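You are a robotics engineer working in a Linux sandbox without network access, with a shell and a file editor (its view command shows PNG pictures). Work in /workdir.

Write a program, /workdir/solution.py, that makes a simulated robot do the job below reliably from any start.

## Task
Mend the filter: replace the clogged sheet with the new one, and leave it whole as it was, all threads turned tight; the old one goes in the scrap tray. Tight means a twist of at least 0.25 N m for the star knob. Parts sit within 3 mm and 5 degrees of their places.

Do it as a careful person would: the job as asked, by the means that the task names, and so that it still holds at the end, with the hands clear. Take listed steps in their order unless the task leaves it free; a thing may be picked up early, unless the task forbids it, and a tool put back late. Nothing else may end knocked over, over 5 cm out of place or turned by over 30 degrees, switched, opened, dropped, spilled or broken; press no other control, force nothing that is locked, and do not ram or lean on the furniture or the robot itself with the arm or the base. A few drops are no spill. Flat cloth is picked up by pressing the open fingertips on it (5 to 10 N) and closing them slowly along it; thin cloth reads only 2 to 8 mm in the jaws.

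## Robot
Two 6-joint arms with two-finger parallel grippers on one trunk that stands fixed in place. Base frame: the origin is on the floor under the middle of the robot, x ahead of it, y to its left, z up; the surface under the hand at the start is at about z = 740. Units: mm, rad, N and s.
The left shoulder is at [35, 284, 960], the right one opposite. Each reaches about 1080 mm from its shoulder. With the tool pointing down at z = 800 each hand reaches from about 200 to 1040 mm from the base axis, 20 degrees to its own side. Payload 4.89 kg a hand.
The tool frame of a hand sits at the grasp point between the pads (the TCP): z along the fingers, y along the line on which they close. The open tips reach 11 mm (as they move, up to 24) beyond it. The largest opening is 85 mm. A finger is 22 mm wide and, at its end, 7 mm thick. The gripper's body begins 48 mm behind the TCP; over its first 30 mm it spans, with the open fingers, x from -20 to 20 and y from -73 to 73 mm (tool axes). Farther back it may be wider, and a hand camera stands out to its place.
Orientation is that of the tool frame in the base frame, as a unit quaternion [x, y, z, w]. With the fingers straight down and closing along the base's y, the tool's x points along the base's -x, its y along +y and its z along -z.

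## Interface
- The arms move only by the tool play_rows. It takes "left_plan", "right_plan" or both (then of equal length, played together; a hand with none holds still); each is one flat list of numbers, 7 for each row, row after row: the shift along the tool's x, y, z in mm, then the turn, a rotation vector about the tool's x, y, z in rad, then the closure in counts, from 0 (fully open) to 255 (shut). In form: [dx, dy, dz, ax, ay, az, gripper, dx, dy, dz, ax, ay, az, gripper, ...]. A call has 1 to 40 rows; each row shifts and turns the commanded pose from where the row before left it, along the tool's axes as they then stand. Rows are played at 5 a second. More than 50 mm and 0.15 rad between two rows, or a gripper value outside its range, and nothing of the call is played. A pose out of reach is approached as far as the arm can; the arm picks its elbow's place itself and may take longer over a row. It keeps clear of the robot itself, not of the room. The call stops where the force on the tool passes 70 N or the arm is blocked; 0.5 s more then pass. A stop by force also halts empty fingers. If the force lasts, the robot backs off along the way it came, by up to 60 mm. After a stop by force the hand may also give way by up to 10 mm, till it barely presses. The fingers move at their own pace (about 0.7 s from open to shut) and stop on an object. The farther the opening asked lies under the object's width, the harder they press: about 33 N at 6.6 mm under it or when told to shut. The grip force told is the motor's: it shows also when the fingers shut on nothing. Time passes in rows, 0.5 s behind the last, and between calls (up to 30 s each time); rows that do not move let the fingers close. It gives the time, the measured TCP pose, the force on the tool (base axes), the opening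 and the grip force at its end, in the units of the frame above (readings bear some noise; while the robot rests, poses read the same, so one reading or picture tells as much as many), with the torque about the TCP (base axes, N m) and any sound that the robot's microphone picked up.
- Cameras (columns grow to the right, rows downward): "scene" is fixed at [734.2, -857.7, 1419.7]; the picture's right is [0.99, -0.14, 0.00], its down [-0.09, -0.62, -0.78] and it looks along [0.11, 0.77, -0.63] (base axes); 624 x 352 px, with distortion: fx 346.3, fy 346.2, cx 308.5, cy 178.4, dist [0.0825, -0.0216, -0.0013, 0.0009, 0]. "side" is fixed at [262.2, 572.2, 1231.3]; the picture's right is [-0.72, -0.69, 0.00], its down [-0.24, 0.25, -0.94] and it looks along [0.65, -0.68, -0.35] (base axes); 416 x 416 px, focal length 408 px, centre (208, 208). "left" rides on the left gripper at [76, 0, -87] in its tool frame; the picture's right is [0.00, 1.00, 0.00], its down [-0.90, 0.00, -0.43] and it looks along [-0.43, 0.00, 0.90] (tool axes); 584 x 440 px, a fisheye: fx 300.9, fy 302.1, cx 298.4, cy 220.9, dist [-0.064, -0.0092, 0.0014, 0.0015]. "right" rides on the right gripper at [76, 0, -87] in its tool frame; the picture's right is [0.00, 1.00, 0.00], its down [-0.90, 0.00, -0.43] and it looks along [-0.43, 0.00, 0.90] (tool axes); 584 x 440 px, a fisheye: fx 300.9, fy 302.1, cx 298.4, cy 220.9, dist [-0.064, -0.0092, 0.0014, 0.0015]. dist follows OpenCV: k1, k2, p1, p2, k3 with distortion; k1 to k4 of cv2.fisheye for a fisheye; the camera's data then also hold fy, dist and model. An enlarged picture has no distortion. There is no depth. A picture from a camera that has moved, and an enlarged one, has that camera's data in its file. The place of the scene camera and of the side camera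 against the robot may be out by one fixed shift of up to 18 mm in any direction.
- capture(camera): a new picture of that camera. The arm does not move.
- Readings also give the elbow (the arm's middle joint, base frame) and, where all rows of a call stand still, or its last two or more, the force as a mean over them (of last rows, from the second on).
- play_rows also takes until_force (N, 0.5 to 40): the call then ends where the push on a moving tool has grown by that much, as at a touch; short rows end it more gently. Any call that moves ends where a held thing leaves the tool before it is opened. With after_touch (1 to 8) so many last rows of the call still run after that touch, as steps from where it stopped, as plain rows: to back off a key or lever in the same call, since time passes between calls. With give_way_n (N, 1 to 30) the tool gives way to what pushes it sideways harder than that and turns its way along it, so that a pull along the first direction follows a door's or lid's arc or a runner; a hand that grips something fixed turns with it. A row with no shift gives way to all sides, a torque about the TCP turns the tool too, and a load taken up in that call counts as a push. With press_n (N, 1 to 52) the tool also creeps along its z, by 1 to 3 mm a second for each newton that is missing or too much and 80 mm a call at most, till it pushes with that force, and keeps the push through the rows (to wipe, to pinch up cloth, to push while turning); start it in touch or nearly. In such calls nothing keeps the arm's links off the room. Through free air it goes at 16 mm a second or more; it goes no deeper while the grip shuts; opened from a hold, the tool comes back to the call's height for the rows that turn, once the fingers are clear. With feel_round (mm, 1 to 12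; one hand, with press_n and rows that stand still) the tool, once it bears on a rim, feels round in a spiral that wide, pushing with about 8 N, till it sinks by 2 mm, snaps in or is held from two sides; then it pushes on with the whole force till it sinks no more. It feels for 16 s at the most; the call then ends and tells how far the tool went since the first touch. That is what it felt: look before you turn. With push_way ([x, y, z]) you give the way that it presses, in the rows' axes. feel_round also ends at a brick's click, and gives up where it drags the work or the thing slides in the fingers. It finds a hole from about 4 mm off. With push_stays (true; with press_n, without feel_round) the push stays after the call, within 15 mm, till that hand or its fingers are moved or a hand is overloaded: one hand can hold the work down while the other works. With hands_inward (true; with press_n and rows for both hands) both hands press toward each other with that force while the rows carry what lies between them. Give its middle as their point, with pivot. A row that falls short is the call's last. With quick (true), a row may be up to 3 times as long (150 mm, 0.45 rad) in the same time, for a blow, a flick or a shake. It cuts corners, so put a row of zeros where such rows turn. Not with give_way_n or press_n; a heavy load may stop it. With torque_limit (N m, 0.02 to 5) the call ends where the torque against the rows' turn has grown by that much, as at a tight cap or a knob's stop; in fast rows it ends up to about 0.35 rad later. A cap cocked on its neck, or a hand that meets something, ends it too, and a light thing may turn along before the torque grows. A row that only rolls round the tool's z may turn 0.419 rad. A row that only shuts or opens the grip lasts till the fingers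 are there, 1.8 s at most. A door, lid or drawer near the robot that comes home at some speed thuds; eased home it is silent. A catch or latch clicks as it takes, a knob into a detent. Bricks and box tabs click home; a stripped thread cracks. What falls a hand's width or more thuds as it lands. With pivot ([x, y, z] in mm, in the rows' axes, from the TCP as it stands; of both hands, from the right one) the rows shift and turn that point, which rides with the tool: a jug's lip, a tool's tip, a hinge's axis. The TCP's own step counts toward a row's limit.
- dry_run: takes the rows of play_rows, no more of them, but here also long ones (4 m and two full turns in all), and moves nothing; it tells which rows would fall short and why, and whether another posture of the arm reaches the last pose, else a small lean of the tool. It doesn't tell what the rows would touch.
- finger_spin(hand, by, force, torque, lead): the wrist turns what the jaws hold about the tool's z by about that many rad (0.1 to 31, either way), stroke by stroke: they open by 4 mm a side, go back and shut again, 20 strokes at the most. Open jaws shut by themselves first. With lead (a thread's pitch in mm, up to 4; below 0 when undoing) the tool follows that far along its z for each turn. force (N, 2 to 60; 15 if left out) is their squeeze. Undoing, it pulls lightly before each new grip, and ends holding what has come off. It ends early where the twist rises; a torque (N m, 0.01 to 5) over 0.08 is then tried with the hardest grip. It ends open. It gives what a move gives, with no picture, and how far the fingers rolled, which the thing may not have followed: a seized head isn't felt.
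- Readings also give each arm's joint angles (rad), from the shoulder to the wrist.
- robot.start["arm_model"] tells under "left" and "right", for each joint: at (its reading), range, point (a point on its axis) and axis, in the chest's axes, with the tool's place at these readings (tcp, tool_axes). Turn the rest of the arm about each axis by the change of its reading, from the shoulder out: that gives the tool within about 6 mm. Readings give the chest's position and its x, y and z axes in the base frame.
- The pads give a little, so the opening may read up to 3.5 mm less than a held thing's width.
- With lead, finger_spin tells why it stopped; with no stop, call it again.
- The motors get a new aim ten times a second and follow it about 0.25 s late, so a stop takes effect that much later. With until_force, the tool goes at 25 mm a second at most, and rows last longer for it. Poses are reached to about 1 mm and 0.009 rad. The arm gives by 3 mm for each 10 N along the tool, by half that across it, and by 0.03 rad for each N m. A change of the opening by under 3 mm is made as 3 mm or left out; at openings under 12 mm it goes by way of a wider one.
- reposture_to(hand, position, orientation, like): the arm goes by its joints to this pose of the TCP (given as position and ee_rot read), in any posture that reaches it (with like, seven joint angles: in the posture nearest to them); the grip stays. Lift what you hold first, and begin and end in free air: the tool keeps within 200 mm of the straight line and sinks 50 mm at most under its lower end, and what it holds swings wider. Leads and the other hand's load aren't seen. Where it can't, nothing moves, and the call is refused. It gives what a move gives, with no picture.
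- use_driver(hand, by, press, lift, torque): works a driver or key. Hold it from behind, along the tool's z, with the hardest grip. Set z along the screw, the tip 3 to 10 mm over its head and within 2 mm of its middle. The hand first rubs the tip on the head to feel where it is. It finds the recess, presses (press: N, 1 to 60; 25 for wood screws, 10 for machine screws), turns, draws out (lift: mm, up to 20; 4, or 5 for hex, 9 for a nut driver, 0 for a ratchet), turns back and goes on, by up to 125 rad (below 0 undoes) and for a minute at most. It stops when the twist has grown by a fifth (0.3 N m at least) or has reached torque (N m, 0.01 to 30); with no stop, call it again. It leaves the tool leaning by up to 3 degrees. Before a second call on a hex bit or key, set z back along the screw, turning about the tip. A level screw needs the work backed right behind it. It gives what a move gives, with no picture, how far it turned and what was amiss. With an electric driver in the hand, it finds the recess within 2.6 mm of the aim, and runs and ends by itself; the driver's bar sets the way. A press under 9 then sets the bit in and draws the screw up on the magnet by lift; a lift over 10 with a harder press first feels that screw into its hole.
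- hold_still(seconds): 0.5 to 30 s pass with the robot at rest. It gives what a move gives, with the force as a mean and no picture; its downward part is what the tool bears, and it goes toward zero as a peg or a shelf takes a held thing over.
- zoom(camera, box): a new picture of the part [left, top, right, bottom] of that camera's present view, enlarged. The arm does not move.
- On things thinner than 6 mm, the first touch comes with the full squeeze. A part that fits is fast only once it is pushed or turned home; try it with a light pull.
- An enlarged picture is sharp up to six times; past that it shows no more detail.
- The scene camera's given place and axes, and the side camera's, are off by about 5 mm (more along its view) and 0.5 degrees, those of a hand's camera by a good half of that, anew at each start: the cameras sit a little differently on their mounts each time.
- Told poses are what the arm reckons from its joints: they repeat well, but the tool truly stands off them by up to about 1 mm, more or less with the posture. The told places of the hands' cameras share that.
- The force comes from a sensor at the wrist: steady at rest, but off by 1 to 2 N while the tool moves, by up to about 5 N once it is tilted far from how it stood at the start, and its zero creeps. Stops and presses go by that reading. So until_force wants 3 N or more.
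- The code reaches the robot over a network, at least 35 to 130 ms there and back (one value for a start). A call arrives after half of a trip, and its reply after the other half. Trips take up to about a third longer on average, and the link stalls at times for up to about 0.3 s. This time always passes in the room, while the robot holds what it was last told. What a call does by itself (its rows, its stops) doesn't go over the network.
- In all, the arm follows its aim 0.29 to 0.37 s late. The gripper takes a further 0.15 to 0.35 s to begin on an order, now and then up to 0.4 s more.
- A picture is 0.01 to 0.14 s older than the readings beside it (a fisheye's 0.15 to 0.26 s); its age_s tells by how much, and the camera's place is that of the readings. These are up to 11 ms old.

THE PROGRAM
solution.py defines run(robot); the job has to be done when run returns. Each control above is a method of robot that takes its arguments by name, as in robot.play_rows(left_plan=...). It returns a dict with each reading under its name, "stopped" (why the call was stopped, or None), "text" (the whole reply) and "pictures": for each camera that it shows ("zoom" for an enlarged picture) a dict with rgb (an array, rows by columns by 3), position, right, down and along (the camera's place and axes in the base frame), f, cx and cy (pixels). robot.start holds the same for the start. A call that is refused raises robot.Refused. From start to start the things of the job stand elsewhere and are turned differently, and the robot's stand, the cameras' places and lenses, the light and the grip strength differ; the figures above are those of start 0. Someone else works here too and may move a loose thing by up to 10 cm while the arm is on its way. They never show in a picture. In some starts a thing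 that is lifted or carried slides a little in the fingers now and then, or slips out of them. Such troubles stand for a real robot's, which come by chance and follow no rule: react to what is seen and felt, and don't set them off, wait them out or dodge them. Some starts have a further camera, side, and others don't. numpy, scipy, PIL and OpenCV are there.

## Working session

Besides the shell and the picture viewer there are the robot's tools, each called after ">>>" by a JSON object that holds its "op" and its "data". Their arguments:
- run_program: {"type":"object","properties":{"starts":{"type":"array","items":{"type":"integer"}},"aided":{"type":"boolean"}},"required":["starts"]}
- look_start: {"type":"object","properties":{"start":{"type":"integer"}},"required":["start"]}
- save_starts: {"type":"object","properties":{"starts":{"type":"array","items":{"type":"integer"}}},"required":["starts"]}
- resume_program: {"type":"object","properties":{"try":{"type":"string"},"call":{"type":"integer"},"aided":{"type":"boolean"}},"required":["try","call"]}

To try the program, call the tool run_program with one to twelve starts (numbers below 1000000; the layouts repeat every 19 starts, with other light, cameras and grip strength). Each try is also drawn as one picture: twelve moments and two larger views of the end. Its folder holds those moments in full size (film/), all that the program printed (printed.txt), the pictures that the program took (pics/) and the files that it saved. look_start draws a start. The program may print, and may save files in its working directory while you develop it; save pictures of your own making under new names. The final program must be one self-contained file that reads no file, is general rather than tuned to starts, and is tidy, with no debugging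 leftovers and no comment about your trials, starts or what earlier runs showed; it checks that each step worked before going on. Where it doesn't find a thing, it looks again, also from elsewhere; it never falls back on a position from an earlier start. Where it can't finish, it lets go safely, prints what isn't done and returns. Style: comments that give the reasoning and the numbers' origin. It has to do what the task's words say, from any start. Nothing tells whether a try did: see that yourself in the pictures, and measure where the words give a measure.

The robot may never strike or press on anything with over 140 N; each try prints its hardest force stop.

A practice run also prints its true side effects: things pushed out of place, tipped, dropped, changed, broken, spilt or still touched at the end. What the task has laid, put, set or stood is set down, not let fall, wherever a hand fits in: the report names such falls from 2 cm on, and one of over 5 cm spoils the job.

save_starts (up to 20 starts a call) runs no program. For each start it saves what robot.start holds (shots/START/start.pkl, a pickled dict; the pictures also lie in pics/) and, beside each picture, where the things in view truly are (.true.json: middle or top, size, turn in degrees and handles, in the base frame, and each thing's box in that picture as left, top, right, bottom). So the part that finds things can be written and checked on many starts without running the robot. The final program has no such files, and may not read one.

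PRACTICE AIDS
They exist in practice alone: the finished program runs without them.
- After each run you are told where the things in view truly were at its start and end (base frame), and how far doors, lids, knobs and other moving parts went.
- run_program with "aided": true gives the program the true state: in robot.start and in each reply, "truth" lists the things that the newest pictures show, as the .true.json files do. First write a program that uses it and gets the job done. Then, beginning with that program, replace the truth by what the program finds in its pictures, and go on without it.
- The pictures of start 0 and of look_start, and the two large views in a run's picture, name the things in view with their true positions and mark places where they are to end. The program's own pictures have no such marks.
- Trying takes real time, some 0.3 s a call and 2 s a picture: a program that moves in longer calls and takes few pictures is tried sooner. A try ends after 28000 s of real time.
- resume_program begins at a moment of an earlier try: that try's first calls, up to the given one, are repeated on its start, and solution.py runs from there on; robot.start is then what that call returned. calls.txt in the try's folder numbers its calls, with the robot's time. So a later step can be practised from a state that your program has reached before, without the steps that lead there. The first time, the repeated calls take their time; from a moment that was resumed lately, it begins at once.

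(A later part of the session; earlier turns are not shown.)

```bash
cd /workdir; sed -n 331,650p dev/p3_job.py; cat dev/vt.py
```

```text
            arm.go(at_height(goal, self.level(CARRY)) @ inv(arm.hold), wary=True)

    def release(self, arm):
        part, arm.load = arm.load, None
        part.pose = arm.T @ arm.hold
        arm.jaws(part.grip.opening)
        arm.feel(15, 8)
        arm.go(moved(arm.T, UP * 45))

    def set_down(self, arm, goal):
        """Lowers the load onto the goal and lets go, if nothing is met before. Tells whether it did."""
        part = arm.load
        self.carry(arm, goal)
        self.check_hold(arm)
        self.carry(arm, goal)
        if not arm.feel(goal[2, 3] + 8 - arm.load_height()):
            arm.feel(-30, 4, 2)
        arm.rest()
        # Under a sheet the fingertips touch first, 3 mm sooner; a knob may have slid down unseen.
        if arm.load_height() - goal[2, 3] > (10 if part.side else 6.5 if part.is_sheet else 3):
            self.lift(arm)
            return False
        self.release(arm)
        part.pose = at_height(levelled(part.pose), goal[2, 3])
        return True

    def put_aside(self, arm):
        part = arm.load
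        for attempt in range(4):
            if attempt or part.spot is None:
                self.reserve_spot(part)
            goal = arm.rolled(part.spot @ inv(arm.hold), 0) @ arm.hold if part.side else part.spot
            if self.set_down(arm, goal):
                return
        raise Mishap(f'the {part.name} could not be put down')

    def park(self, part):
        self.put_aside(self.take(part, [part.spot])[0])

    def tray_places(self):
        middle = at_height(levelled(self.tray.pose), self.level(TRAY_FLOOR))
        return [middle @ level(0, 0, 0, k * np.pi / 2) for k in range(4)]

    def is_scrapped(self):
        """Looks whether the old sheet lies flat in the middle of the tray, which has 30 mm to spare on each side."""
        self.look_from(self.nearest_arm(self.tray.pose), hand_down(*self.tray.pose[:2, 3], self.level(CROSS)))
        arm = self.nearest_arm(self.tray.pose)
        if not self.see(arm, self.tray):
            self.find(self.tray)
        if not self.see(arm, self.old):
            self.find(self.old)
        return apart(self.old.pose, self.tray_places()[0]) < 12 and tilt_of(self.old.pose) < 0.05

    def scrap(self):
        arm, goal = self.take(self.old, self.tray_places())
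        for _ in range(3):
            self.carry(arm, goal)
            if not self.see(arm, self.tray):
                break
            goal = min(self.tray_places(), key=lambda T: norm(turn_between(T, goal)))
            if self.set_down(arm, goal):
                break
        if arm.load:
            self.tray.lost = True
            raise Mishap('the old sheet does not go into the tray')
        if not self.is_scrapped():
            raise Mishap('the old sheet does not lie in the tray')

    # ---- stacking onto the studs

    def is_seated(self, part):
        return apart(part.pose, self.filter @ part.seat) < 3 and tilt_of(part.pose) < 0.03

    def align(self, arm, goal):
        """Moves the load to the goal till the readings put both its holes within 0.3 mm."""
        holes = np.array([[0, STUD_Y, 0], [0, -STUD_Y, 0]])
        for _ in range(5):
            arm.go(goal @ inv(arm.hold))
            if norm((apply(arm.T @ arm.hold, holes) - apply(goal, holes))[:, :2], axis=1).max() < 0.3:
                return

    def stack(self, part):
        if self.is_seated(part):
            return
        arm, _ = self.take(part, [self.filter @ part.seat])
        seat = arm.filter @ part.seat
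        top = arm.filter[2, 3] + STUD_TOP
        self.carry(arm, seat)
        for x, y in ((0, 0), (0, 0), (0.8, 0), (-0.8, 0), (0, 0.8), (0, -0.8), (0, 0)):
            self.check_hold(arm)
            self.align(arm, moved(at_height(seat, top + 3), [x, y, 0]))
            # A pinched sheet pivots under 3 N, too little to feel, so the picture has to tell
            # whether the studs came through: if so, the part has come down with the hand.
            arm.feel(top - 5 - arm.load_height(), 5, 1.2)
            self.check_hold(arm)
            if arm.load_height() < top - 3:
                arm.feel(seat[2, 3] + 4 - arm.load_height(), 10, 3)
                arm.feel(seat[2, 3] - 1.5 - arm.load_height(), 4, 1.5)
                self.check_hold(arm)
                if arm.load_height() < seat[2, 3] + 3:
                    break
            self.lift(arm)
        else:
            raise Mishap(f'the {part.name} does not go onto the studs')
        self.release(arm)
        part.pose = seat
        part.lost = not self.see(arm, part)
        if part.lost or not self.is_seated(part):
            raise Mishap(f'the {part.name} does not lie in its place')

    # ---- the knobs

    def arm_for(self, knob):
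        return self.nearest_arm(self.filter @ knob.seat)

    def measure_rise(self, knob):
        """Sees how a knob on its stud is turned, and feels how far it stands over its seat."""
        arm = self.arm_for(knob)
        seat = arm.filter @ knob.seat
        knob.pose = moved(seat, UP * knob.rise)
        self.hover(arm, knob, arm.rolled(seat @ knob.grip.poses[0], 0), 80)
        if not self.see(arm, knob, (10,)):
            knob.rise, knob.lost = None, True
            raise Mishap(f'the {knob.name} is not on its stud')
        arm.jaws(0)
        arm.go(arm.rolled(seat @ hand_down(0, 0, KNOB_TOP + TIP + 22), arm.roll_at()))
        if not arm.feel(-28, 4, 2.5):
            raise Mishap(f'the {knob.name} is not felt on its stud')
        arm.rest()
        knob.rise = arm.T[2, 3] - TIP - KNOB_TOP - seat[2, 3]
        knob.pose = level(*seat[:2, 3], seat[2, 3] + knob.rise, yaw_of(knob.pose))
        arm.shift(UP * 35)

    def grasp_on_stud(self, knob, roll):
        """Takes a knob on its stud, with the wrist as near to `roll` as its lobes allow."""
        arm = self.arm_for(knob)
        grips = [T for T in (knob.pose @ grip for grip in knob.grip.poses) if abs(arm.roll_at(T)) < MAX_ROLL]
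        self.grasp(arm, knob, min(grips, key=lambda T: abs(arm.roll_at(T) - roll)))
        return arm

    def regrip(self, arm, by, z):
        """Opens the jaws, rolls back by whole lobes and takes the knob again, with the TCP at z."""
        knob, arm.load = arm.load, None
        arm.jaws(knob.grip.opening)
        arm.roll(by, arm.T[2, 3] - z)
        arm.jaws(knob.grip.closing)
        if not knob.grip.least < arm.width < knob.grip.most:
            arm.jaws(knob.grip.opening)
            raise Mishap(f'the jaws missed the {knob.name}')
        arm.load = knob

    def take_off(self, knob):
        """Turns a knob till it comes off its stud, and puts it aside."""
        if knob.rise is None:
            return self.park(knob)
        self.measure_rise(knob)
        arm = self.grasp_on_stud(knob, 2.4)
        z = arm.T[2, 3]
        for _ in range(16):
            by = -MAX_ROLL - arm.roll_at()
            lead = by / (2 * np.pi) * PITCH
            z, knob.rise = z - lead, min(knob.rise - lead, THREAD)
            arm.roll(by, arm.T[2, 3] - z)
            # A light pull tells whether the thread still holds.
            if not arm.feel(12, 6, 3):
                knob.rise = None
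                self.lift(arm)
                return self.put_aside(arm)
            self.regrip(arm, STROKE, z)
        raise Mishap(f'the {knob.name} does not come off')

    def set_on_stud(self, knob):
        """Stands a knob on its stud, onto which it sinks by 4 mm before the thread begins."""
        arm, _ = self.take(knob, [self.filter @ knob.seat])
        stud = arm.rolled(arm.filter @ knob.seat @ inv(arm.hold), arm.roll_at()) @ arm.hold
        self.carry(arm, stud)
        for _ in range(2):
            arm.go(at_height(stud, arm.filter[2, 3] + STUD_TOP + 8) @ inv(arm.hold))
        arm.feel(-30, 6, 1.5)
        arm.rest()
        if abs(arm.load_height() - stud[2, 3] - THREAD) > 2:
            # It has slid in the fingers, or stands on the stud's rim. On the stud it cannot go sideways.
            arm.play([np.zeros(6)] * 2, press_n=6, feel_round=5)
            if not all(arm.shift(np.array([x, 0, 0]), 1, until_force=6) for x in (4, -6)):
                raise Mishap(f'the {knob.name} does not go onto its stud')
        knob.rise = THREAD
        self.release(arm)

    def screw_down(self, knob):
        """Turns a knob that is on its stud till it is tight."""
        arm = self.grasp_on_stud(knob, -2.4)
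        seated = arm.T[2, 3] - knob.rise
        to_catch = 2.5 * np.pi if knob.rise > THREAD - 2 else 0
        for _ in range(16):
            roll = arm.roll_at()
            by = MAX_ROLL - roll
            lead = np.clip(knob.rise, 0, by / (2 * np.pi) * PITCH)
            if to_catch > 0:
                # Pressed lightly, the thread catches within a turn.
                stopped = arm.roll(by, press_n=4, torque_limit=0.2)
            else:
                # Near the seat the rows are slow, to stop in time.
                stopped = arm.roll(by, lead, 0.41 if knob.rise - lead > 1.2 else 0.14, torque_limit=0.2)
            to_catch -= arm.roll_at() - roll
            knob.rise -= lead * (arm.roll_at() - roll) / by
            if stopped and self.tighten(arm, seated + knob.rise):
                return self.release(arm)
            self.regrip(arm, -np.pi / 3 * int((arm.roll_at() + MAX_ROLL) / (np.pi / 3)), seated + knob.rise)
        raise Mishap(f'the {knob.name} does not get tight')

    def tighten(self, arm, z):
        """Turns on in small steps till the twist is 0.5 N m, twice what is asked, and tells whether the knob
        got tight. Single readings scatter by 0.15 N m, so four are averaged. Weak jaws ride over the lobes
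        before that, and then a lesser twist has to do."""
        if arm.roll_at() > MAX_ROLL - 0.9:
            self.regrip(arm, -np.pi, z)
        twists, most = [0, 0, 0], 0
        for _ in range(28):
            arm.roll(0.03)
            twists.append(arm.twist)
            most = max(most, np.mean(twists[-4:]))
            if most > 0.5:
                break
        return most > 0.36

    def put_on(self, knob):
        if knob.rise is None:
            self.set_on_stud(knob)
        self.measure_rise(knob)
        self.screw_down(knob)

    def make_sure(self, knob):
        """Drawing one side of the plate down may ease the other, so each knob is tried once more.
        Its height shows that it bears on the plate, and that no layer is missing."""
        self.measure_rise(knob)
        if abs(knob.rise) > 2:
            raise Trouble(f'the {knob.name} is {knob.rise:.0f} mm off its seat')
        arm = self.grasp_on_stud(knob, 0)
        tight = self.tighten(arm, arm.T[2, 3])
        self.release(arm)
        if not tight:
            self.put_on(knob)

    # ---- mishaps

    def lower_and_open(self, arm):
        part = arm.load
        arm.feel(self.level(TABLE) - arm.load_height() - 5, 4)
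        self.release(arm)
        part.lost = not part.side or part.rise is None

    def let_go(self, arm):
        """Frees a hand after a mishap. A load is put aside, or else lowered where it is."""
        part = arm.load
        try:
            if part and arm.width > part.grip.least and not (part.side and part.rise is not None):
                self.lift(arm)
                self.put_aside(arm)
        except (Mishap, Trouble):
            pass
        try:
            if arm.load and arm.width > part.grip.least:
                self.lower_and_open(arm)
        except Mishap:
            pass
        if arm.load:
            part.pose, part.lost, part.rise, arm.load = arm.T @ arm.hold, True, None, None
            arm.jaws(part.grip.opening)
        if arm.T[2, 3] < self.level(CROSS) - 25:
            arm.feel(self.level(CROSS) - 25 - arm.T[2, 3], 10)

    def insist(self, step, *what):
        """Does a step, and tries it anew after a mishap."""
        for _ in range(7):
            try:
                for part in (self.old, self.new, self.frame, self.screen, self.plate, self.tray, *self.knobs):
                    if part.lost:
                        self.find(part)
                return step(*what)
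            except Mishap as mishap:
                print('Mishap:', mishap)
                for arm in self.arms:
                    self.let_go(arm)
        raise Trouble('it went wrong time after time')

    # ---- the whole

    def check_scrap(self):
        if not self.is_scrapped():
            self.scrap()

    def mend(self):
        self.prepare()
        for knob in self.knobs:
            self.insist(self.take_off, knob)
        for part in (self.plate, self.screen, self.frame):
            self.insist(self.park, part)
        self.insist(self.scrap)
        for part in (self.new, self.frame, self.screen, self.plate):
            self.insist(self.stack, part)
        for step in (self.put_on, self.make_sure):
            for knob in self.knobs:
                self.insist(step, knob)
        self.insist(self.check_scrap)
        for arm in self.arms:
            self.retire(arm)


def run(robot):
    job = Job(robot)
    try:
        job.mend()
        print('Done.')
    except Trouble as trouble:
        print('Not done:', trouble)
import sys,json,glob,time
exec(open('/workdir/dev/p0_head.py').read()+open('/workdir/dev/p1_vision.py').read())
np.set_printoptions(suppress=True,linewidth=200,precision=2)
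def load(path):
    d=json.load(open(path.replace('.png','.json'))); d['rgb']=cv2.imread(path)[:,:,::-1].copy()
    R=np.array([d['right'],d['down'],d['along']]).T
    return View(d,pose(d['position'],Rotation.from_matrix(R).as_matrix()))
def draw(v,shape,T,m=None,S=2):
    im=cv2.resize(v.lens['rgb'][:,:,::-1],None,fx=S,fy=S,interpolation=cv2.INTER_CUBIC)
    im[cv2.resize(v.clear,None,fx=S,fy=S)<.5]//=2
    if m is None:
        for f in SHAPES[shape]:
            for p in v.project(apply(T,f.points)): cv2.circle(im,tuple(int(x) for x in (p+.5)*S),1,(0,255,0),-1)
    else:
        r=misses(v,m,T)
        for row,e in zip(m,r):
            cv2.circle(im,tuple(int(x) for x in (row[3:5]+.5)*S),1,(0,255,0) if abs(e)<.5 else (0,0,255) if e<0 else (255,0,0),-1)
    return im
def sheet(ims,cols,out='/tmp/m.png',W=1750):
    while len(ims)%cols: ims.append(np.zeros_like(ims[0]))
    M=np.vstack([np.hstack(ims[i:i+cols]) for i in range(0,len(ims),cols)])
    if M.shape[1]>W: M=cv2.resize(M,(W,M.shape[0]*W//M.shape[1]),interpolation=cv2.INTER_AREA)
    cv2.imwrite(out,M)
def ps(T): 
    return '%7.1f %7.1f %6.1f yaw %6.1f tilt %.3f'%(*T[:3,3],np.degrees(yaw_of(T)),tilt_of(T))
def P(run,n): return glob.glob('/workdir/runs/%03d_*/pics/%03d_*.png'%(run,n))[0]
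import pickle
NAMES = {'old sheet': 'clogged sheet', 'frame': 'filter frame', 'screen': 'hop screen', 'plate': 'pressure plate', 'knob': 'star knob', 'tray': 'scrap tray', 'new sheet':'new sheet'}
HALF = {'old sheet': 2, 'new sheet': 2, 'frame': 7, 'screen': 2, 'plate': 32, 'knob': 16.5, 'tray': 15}
def views(d):
    pics=[p for p in sorted(glob.glob('/workdir/runs/'+d+'/pics/*.png'),key=lambda p:int(p.split('/')[-1].split('_')[0])) if '/000_' not in p]
    V=pickle.load(open('/workdir/runs/'+d+'/views.pkl','rb'))
    return {v[0]:(p,)+tuple(v[1:]) for p,v in zip(pics[-len(V):],V)}
def getview(e):
    v=load(e[0]); v.camera=e[2]; return v
def truepose(e,shape,k=0):
    t=e[4][NAMES[shape]][k]; return level(*(np.array(t['centre'])-UP*HALF[shape]),np.radians(t['yaw']+90))
```

```bash
cd /workdir/runs; ls; cd 017_start16; ls; grep -n "!!\|^==" log.txt | sed -n 1,80p | tail -50; grep -n "#18[0-9] \|#17[5-9] " log.txt | cut -c1-220
```

```text
002_start0
003_start0
004_start0
005_start0
006_start0
007_start0
008_start0
009_start0
010_start0
011_start13
011_start2
011_start3
011_start7
012_start0
013_start0
014_start0
014_start2
014_start7
015_start7
016_start1
016_start10
016_start11
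016_start12
016_start14
016_start15
016_start2
016_start4
016_start5
016_start6
016_start8
016_start9
017_start1
017_start13
017_start16
017_start17
017_start18
017_start3
calls.txt
film
film.png
free.png
log.txt
pics
printed.txt
solution.py
views.pkl
213:== lift right
216:== check_hold right
218:== put_aside right
219:== set_down right 
220:== carry right 
226:== check_hold right
228:== carry right 
236:== release right
241:== take_off left knob
242:== measure_rise left knob
255:== grasp_on_stud left knob 
256:== grasp left left knob 
270:== regrip left  
277:== regrip left  
284:== regrip left  
291:== regrip left  
298:== regrip left  
305:== regrip left  
312:== regrip left  
320:== lift left
323:== check_hold left
325:== put_aside left
326:== set_down left 
327:== carry left 
330:!! carry Mishap('the left knob has left the fingers')
331:!! set_down Mishap('the left knob has left the fingers')
332:!! put_aside Mishap('the left knob has left the fingers')
333:!! take_off Mishap('the left knob has left the fingers')
334:== let_go right
335:== let_go left
339:== find left knob
340:== look_from left 
348:== take_off left knob
349:== park left knob
350:== take left knob 
358:== grasp left left knob 
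367:== lift left
370:== check_hold left
372:== put_aside left
373:== set_down left 
374:== carry left 
377:== check_hold left
379:== carry left 
387:== release left
391:== park plate
392:== take plate 
401:== grasp right plate 
409:== lift right
411:== check_hold right
416:== put_aside right
306:  #175 322s l 1r [0. 0. 0. 0. 0. 0.] g80 > [809.5, 18.1, 861.4] q 3.018 F [-0.77, 0.38, 0.08] M -0.01 w 58.4 0.1  
307:  #176 325s l 13r [0.   0.   0.26 0.   0.   5.24] g80 > [809.5, 17.7, 861.0] q -2.218 F [-0.5, 0.4, 0.7] M 0.0 w 58.4 0.0  
308:  #177 327s l 1r [0. 0. 0. 0. 0. 0.] g255 > [809.6, 17.8, 861.5] q -2.218 F [-0.03, 0.39, 0.69] M 0.01 w 40.8 41.8  
310:  #178 331s l 13r [ 0.    0.   -0.89  0.    0.   -5.24] g255 > [809.8, 18.2, 862.9] q 3.019 F [-0.4, 0.7, 1.0] M -0.05 w 40.8 41.3  
311:  #179 332s l 4r [  0.01   0.05 -12.     0.     0.     0.  ] g255 until_f=6 > [809.8, 18.2, 862.9] q 3.019 F [-1.6, 0.1, -1.4] M -0.02 w 40.8 41.7 STOP in row 3 (left hand): the force on the tool changed by as much a
313:  #180 334s l 1r [0. 0. 0. 0. 0. 0.] g80 > [809.8, 18.2, 862.9] q 3.019 F [-0.88, -0.02, 0.01] M -0.01 w 58.4 0.0  
314:  #181 337s l 13r [0.   0.   0.51 0.   0.   5.24] g80 > [809.6, 17.9, 863.0] q -2.22 F [-0.8, 0.3, 0.3] M 0.02 w 58.4 0.1  
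315:  #182 339s l 1r [0. 0. 0. 0. 0. 0.] g255 > [809.8, 17.9, 863.1] q -2.217 F [-0.62, -0.38, 0.91] M 0.02 w 40.8 42.2  
317:  #183 342s l 13r [ 0.    0.   -0.54  0.    0.   -5.24] g255 > [809.9, 18.1, 863.3] q 3.016 F [-0.9, -0.7, 0.7] M 0.0 w 40.8 41.8  
319:  #184 344s l 4r [  0.01   0.05 -12.     0.     0.     0.  ] g255 until_f=6 > [809.8, 17.9, 874.7] q 3.016 F [-0.1, -0.2, -0.1] M 0.01 w 40.8 41.9  
322:  #185 345s l 1r [ 0.01  0.03 -4.72  0.    0.    0.  ] g255 until_f=18 > [809.8, 18.1, 880.2] q 3.016 F [-0.2, 0.1, 0.2] M -0.02 w 40.8 41.0  
329:  #186 347s l 6r [-199.86  -12.29   -0.07    0.01   -0.     -0.05] g255 > [639.8, 109.5, 879.4] q 3.021 F [-1.0, 0.0, 0.6] M 0.0 w 0.0 16.4 STOP in row 6 (left hand): the held thing left the tool; the commanded pose 
337:  #187 348s l 1r [0. 0. 0. 0. 0. 0.] g80 > [639.8, 109.5, 879.5] q 3.021 F [-0.66, -0.12, 0.66] M 0.01 w 58.4 0.1  
338:  #188 350s l 4r [  0.02  -0.07 -16.8    0.     0.     0.  ] g80 until_f=10 > [639.5, 109.7, 895.9] q 3.021 F [-0.4, 0.5, 0.5] M 0.0 w 58.4 0.1  
341:  #189 351s l 1r [  0.03  -0.11 -25.4    0.    -0.     0.  ] g80 > [639.5, 109.6, 921.8] q 3.021 F [-1.0, 0.0, -0.2] M -0.01 w 58.4 0.1  
```

```bash
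cd /workdir/runs/017_start16; sed -n 339,392p log.txt | cut -c1-260; grep -n "!!" log.txt | cut -c1-160; tail -12 log.txt | cut -c1-220; cat printed.txt | head -20
```

```text
== find left knob
== look_from left 
  #189 351s l 1r [  0.03  -0.11 -25.4    0.    -0.     0.  ] g80 > [639.5, 109.6, 921.8] q 3.021 F [-1.0, 0.0, -0.2] M -0.01 w 58.4 0.1  
  #190 353s l 7r [0.   0.   0.   0.   0.   2.74] g80 > [639.6, 109.5, 922.0] q 0.274 F [-1.2, 0.1, 0.1] M 0.0 w 58.4 0.1  
  #191 354s l 2r [-20.6    0.41 -67.91   0.     0.01  -0.01] g80 > [660.6, 110.0, 989.7] q 0.279 F [-1.4, -0.4, 1.0] M -0.02 w 58.4 0.0  
  #192 356s l 1r [0. 0. 0. 0. 0. 0.] g0 > [660.7, 110.0, 989.7] q 0.279 F [-1.24, -0.22, 1.11] M -0.02 w 85.1 0.1  
  #193 357s l still > [660.7, 110.0, 989.7] q 0.279 F [-1.19, -0.21, 1.08] M -0.01 w 85.1 0.0  
  #194 capture left
    detect_fallen knob (661.7 -1.7 737.7 y-50.9 t0.135) [663.37  -3.1  754.1 ] [([672.0, -13.0, 756.0], 250.0, 180), ([750.0, -561.0, 756.0], 38.0, 0)]
== take_off left knob
== park left knob
== take left knob 
  #195 361s l 2r [0.   0.   0.   0.   0.   0.71] g0 > [660.8, 110.0, 989.8] q -0.435 F [-1.0, 0.0, 0.4] M -0.01 w 85.1 0.1  
  #196 362s l 4r [-108.39  -82.46   63.39    0.01    0.13    0.17] g0 > [677.1, -23.5, 920.5] q -0.426 F [-2.1, -0.6, 1.2] M -0.03 w 85.1 0.1  
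  #197 366s l 16r [-9.9  2.4 76.4 -0.   0.   0. ] g0 until_f=8 > [677.8, -22.6, 843.5] q -0.424 F [-1.8, -0.3, 1.8] M 0.0 w 85.1 0.1  
  #198 367s l still > [677.8, -22.6, 843.7] q -0.424 F [-1.79, -0.19, 1.97] M 0.0 w 85.1 0.1  
  #199 capture left
    search knob r20 (664.8 -5.5 737.1 y-50.8 t0.135) 0.58
    fit knob (666.3 -6.7 736.8 y-48.5 t0.135) share 0.60 n34  centre [668.01  -8.09 753.19] truth [([672.0, -13.0, 756.0], 250.0, 180), ([750.0, -561.0, 756.0], 38.0, 0)]
== grasp left left knob 
  #200 369s l 1r [0. 0. 0. 0. 0. 0.] g80 > [677.8, -22.6, 843.7] q -0.429 F [-1.78, -0.16, 1.88] M -0.02 w 58.4 0.0  
  #201 371s l 4r [ 5.27  3.93 17.45 -0.    0.   -0.04] g80 until_f=8 > [676.1, -13.9, 827.0] q -0.394 F [-1.2, -0.6, 2.0] M -0.02 w 58.4 0.1  
  #202 372s l 1r [-0.19 -0.77 -0.03  0.   -0.   -0.  ] g80 > [675.5, -14.7, 826.8] q -0.398 F [-1.7, -1.1, 1.8] M -0.02 w 58.4 0.1  
  #203 374s l 11r [ 0.39  0.14 54.78  0.    0.    0.  ] g80 until_f=4 > [669.7, -10.1, 772.2] q -0.4 F [-1.6, 0.3, 1.9] M 0.01 w 58.4 0.1  
  #204 376s l still > [669.6, -10.1, 772.2] q -0.4 F [-1.51, -0.15, 1.91] M 0.0 w 58.4 0.1  
          ~ star knob [([672.0, -13.0, 757.0], 250.0, 180), ([750.0, -561.0, 756.0], 38.0, 0)]
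  #205 378s l 1r [0. 0. 0. 0. 0. 0.] g255 > [669.6, -10.2, 772.4] q -0.4 F [-1.51, -0.15, 2.03] M -0.01 w 40.8 41.6  
  #206 379s l still > [669.6, -10.2, 772.4] q -0.4 F [-1.53, -0.16, 2.0] M 0.0 w 40.8 41.1  
== lift left
          ~ star knob [([672.0, -14.0, 865.0], 250.0, 180), ([750.0, -561.0, 756.0], 38.0, 0)]
  #207 384s l 22r [  13.76   -2.36 -108.3     0.      0.      0.  ] g255 until_f=18 > [670.1, -10.8, 880.6] q -0.4 F [-1.6, 0.3, 0.8] M -0.03 w 40.8 41.1  
== check_hold left
   hold left knob [ 0.  0. 36.] [-0.  0.  0.]
== put_aside left
== set_down left 
== carry left 
          ~ star knob [([639.0, 113.0, 864.0], -78.0, 173), ([750.0, -561.0, 756.0], 38.0, 0)]
  #208 386s l 5r [100.14  79.5    9.01   0.01  -0.13  -0.56] g255 > [634.2, 114.2, 879.2] q -0.005 F [-0.4, -0.4, 0.4] M 0.02 w 40.8 41.3  
== check_hold left
   hold left knob [ 0.  0. 36.] [-0.  0.  0.]
== carry left 
          ~ star knob [([639.0, 111.0, 864.0], -77.0, 173), ([750.0, -561.0, 756.0], 38.0, 0)]
  #209 387s l 1r [ 0.16 -0.37 -0.1   0.   -0.   -0.01] g255 > [633.6, 113.0, 879.6] q 0.009 F [-1.0, 0.9, -0.2] M 0.0 w 40.8 41.5  
          ~ star knob [([639.0, 112.0, 769.0], -77.0, 172), ([750.0, -561.0, 756.0], 38.0, 0)]
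  #210 392s l 20r [ 0.4   0.14 95.3   0.    0.    0.  ] g255 until_f=5.0 > [633.7, 113.4, 784.0] q 0.009 F [-1.0, 0.0, 0.5] M 0.04 w 40.8 42.2  
          ~ star knob [([639.0, 112.0, 759.0], -77.0, 173), ([750.0, -561.0, 756.0], 38.0, 0)]
  #211 394s l 15r [ 0.13  0.04 30.    0.    0.    0.  ] g255 until_f=4 > [633.6, 113.4, 774.3] q 0.009 F [-0.2, -0.4, 1.1] M 0.01 w 40.8 41.4 STOP in row 7 (left hand): the force on the tool changed by as much as was asked; the commanded pose now li 
  #212 395s l still > [633.6, 113.4, 774.3] q 0.009 F [-0.62, -0.23, 1.21] M 0.01 w 40.8 41.6  
== release left
  #213 396s l 1r [0. 0. 0. 0. 0. 0.] g80 > [633.6, 113.4, 774.3] q 0.009 F [-0.67, -0.2, 1.14] M 0.01 w 58.4 0.1  
  #214 398s l 3r [ -0.06  -0.02 -15.     0.     0.     0.  ] g80 until_f=8 > [633.8, 113.4, 788.9] q 0.009 F [-0.7, 0.0, 0.3] M 0.0 w 58.9 0.1  
  #215 398s l 1r [ -0.19  -0.06 -45.     0.     0.     0.  ] g80 > [633.7, 113.5, 833.9] q 0.009 F [-1.0, -0.1, 0.1] M 0.0 w 58.4 0.0  
== park plate
== take plate 
330:!! carry Mishap('the left knob has left the fingers')
331:!! set_down Mishap('the left knob has left the fingers')
332:!! put_aside Mishap('the left knob has left the fingers')
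333:!! take_off Mishap('the left knob has left the fingers')
512:!! set_down Mishap('the frame has left the fingers')
513:!! put_aside Mishap('the frame has left the fingers')
514:!! park Mishap('the frame has left the fingers')
925:!! take Mishap('the plate has left the fingers')
926:!! stack Mishap('the plate has left the fingers')
1175:!! set_on_stud Mishap('the left knob does not go onto its stud')
1176:!! put_on Mishap('the left knob does not go onto its stud')
1258:!! set_on_stud Mishap('the left knob does not go onto its stud')
1259:!! put_on Mishap('the left knob does not go onto its stud')
1339:!! set_on_stud Mishap('the left knob does not go onto its stud')
1340:!! put_on Mishap('the left knob does not go onto its stud')
1421:!! set_on_stud Mishap('the left knob does not go onto its stud')
1422:!! put_on Mishap('the left knob does not go onto its stud')
1501:!! set_on_stud Mishap('the left knob does not go onto its stud')
1502:!! put_on Mishap('the left knob does not go onto its stud')
1584:!! set_on_stud Mishap('the left knob does not go onto its stud')
1585:!! put_on Mishap('the left knob does not go onto its stud')
1664:!! set_on_stud Mishap('the left knob does not go onto its stud')
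1665:!! put_on Mishap('the left knob does not go onto its stud')
1694:!! mend Trouble('it went wrong time after time')
          ~ star knob [([636.0, 113.0, 776.0], -74.0, 177), ([810.0, -118.0, 833.0], 44.0, 0)]
  #868 1694s l 19r [-0.4  -0.13 94.6   0.    0.    0.  ] g255 until_f=5.0 > [634.3, 113.4, 783.9] q 0.005 F [-0.8, 1.0, 0.9] M 0.03 w 40.8 41.3  
          ~ star knob [([637.0, 113.0, 758.0], -74.0, 177), ([810.0, -118.0, 833.0], 44.0, 0)]
  #869 1697s l 15r [-0.19 -0.03 30.    0.    0.    0.  ] g255 until_f=4 > [634.7, 113.0, 766.0] q 0.005 F [-0.8, 0.7, 1.9] M 0.03 w 40.8 41.2 STOP in row 12 (left hand): the force on the tool changed by as much as was as
          ~ star knob [([636.0, 113.0, 758.0], -74.0, 177), ([810.0, -118.0, 833.0], 44.0, 0)]
  #870 1698s l still > [633.9, 113.6, 766.0] q 0.005 F [-1.17, 0.79, 1.07] M 0.02 w 40.8 41.7  
== release left
  #871 1699s l 1r [0. 0. 0. 0. 0. 0.] g80 > [633.9, 113.6, 766.0] q 0.005 F [-1.3, 1.01, 0.93] M 0.02 w 58.4 0.1  
  #872 1701s l 3r [  0.03   0.03 -15.     0.     0.     0.  ] g80 until_f=8 > [633.9, 113.4, 781.2] q 0.005 F [-1.5, 1.2, 0.0] M 0.01 w 58.4 0.1  
  #873 1702s l 1r [  0.1    0.08 -45.     0.     0.     0.  ] g80 > [633.8, 113.7, 826.5] q 0.005 F [-1.9, 1.7, 0.3] M 0.0 w 58.4 0.0  
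  #874 1705s l 14r [  0.16   0.12 -69.8    0.     0.     0.  ] g80 until_f=10 > [634.3, 113.3, 896.2] q 0.005 F [-1.2, 1.2, 0.0] M 0.03 w 58.4 0.1  
!! mend Trouble('it went wrong time after time')
Mishap: the left knob has left the fingers
Mishap: the frame has left the fingers
Mishap: the plate has left the fingers
Mishap: the left knob does not go onto its stud
Mishap: the left knob does not go onto its stud
Mishap: the left knob does not go onto its stud
Mishap: the left knob does not go onto its stud
Mishap: the left knob does not go onto its stud
Mishap: the left knob does not go onto its stud
Mishap: the left knob does not go onto its stud
Not done: it went wrong time after time
```

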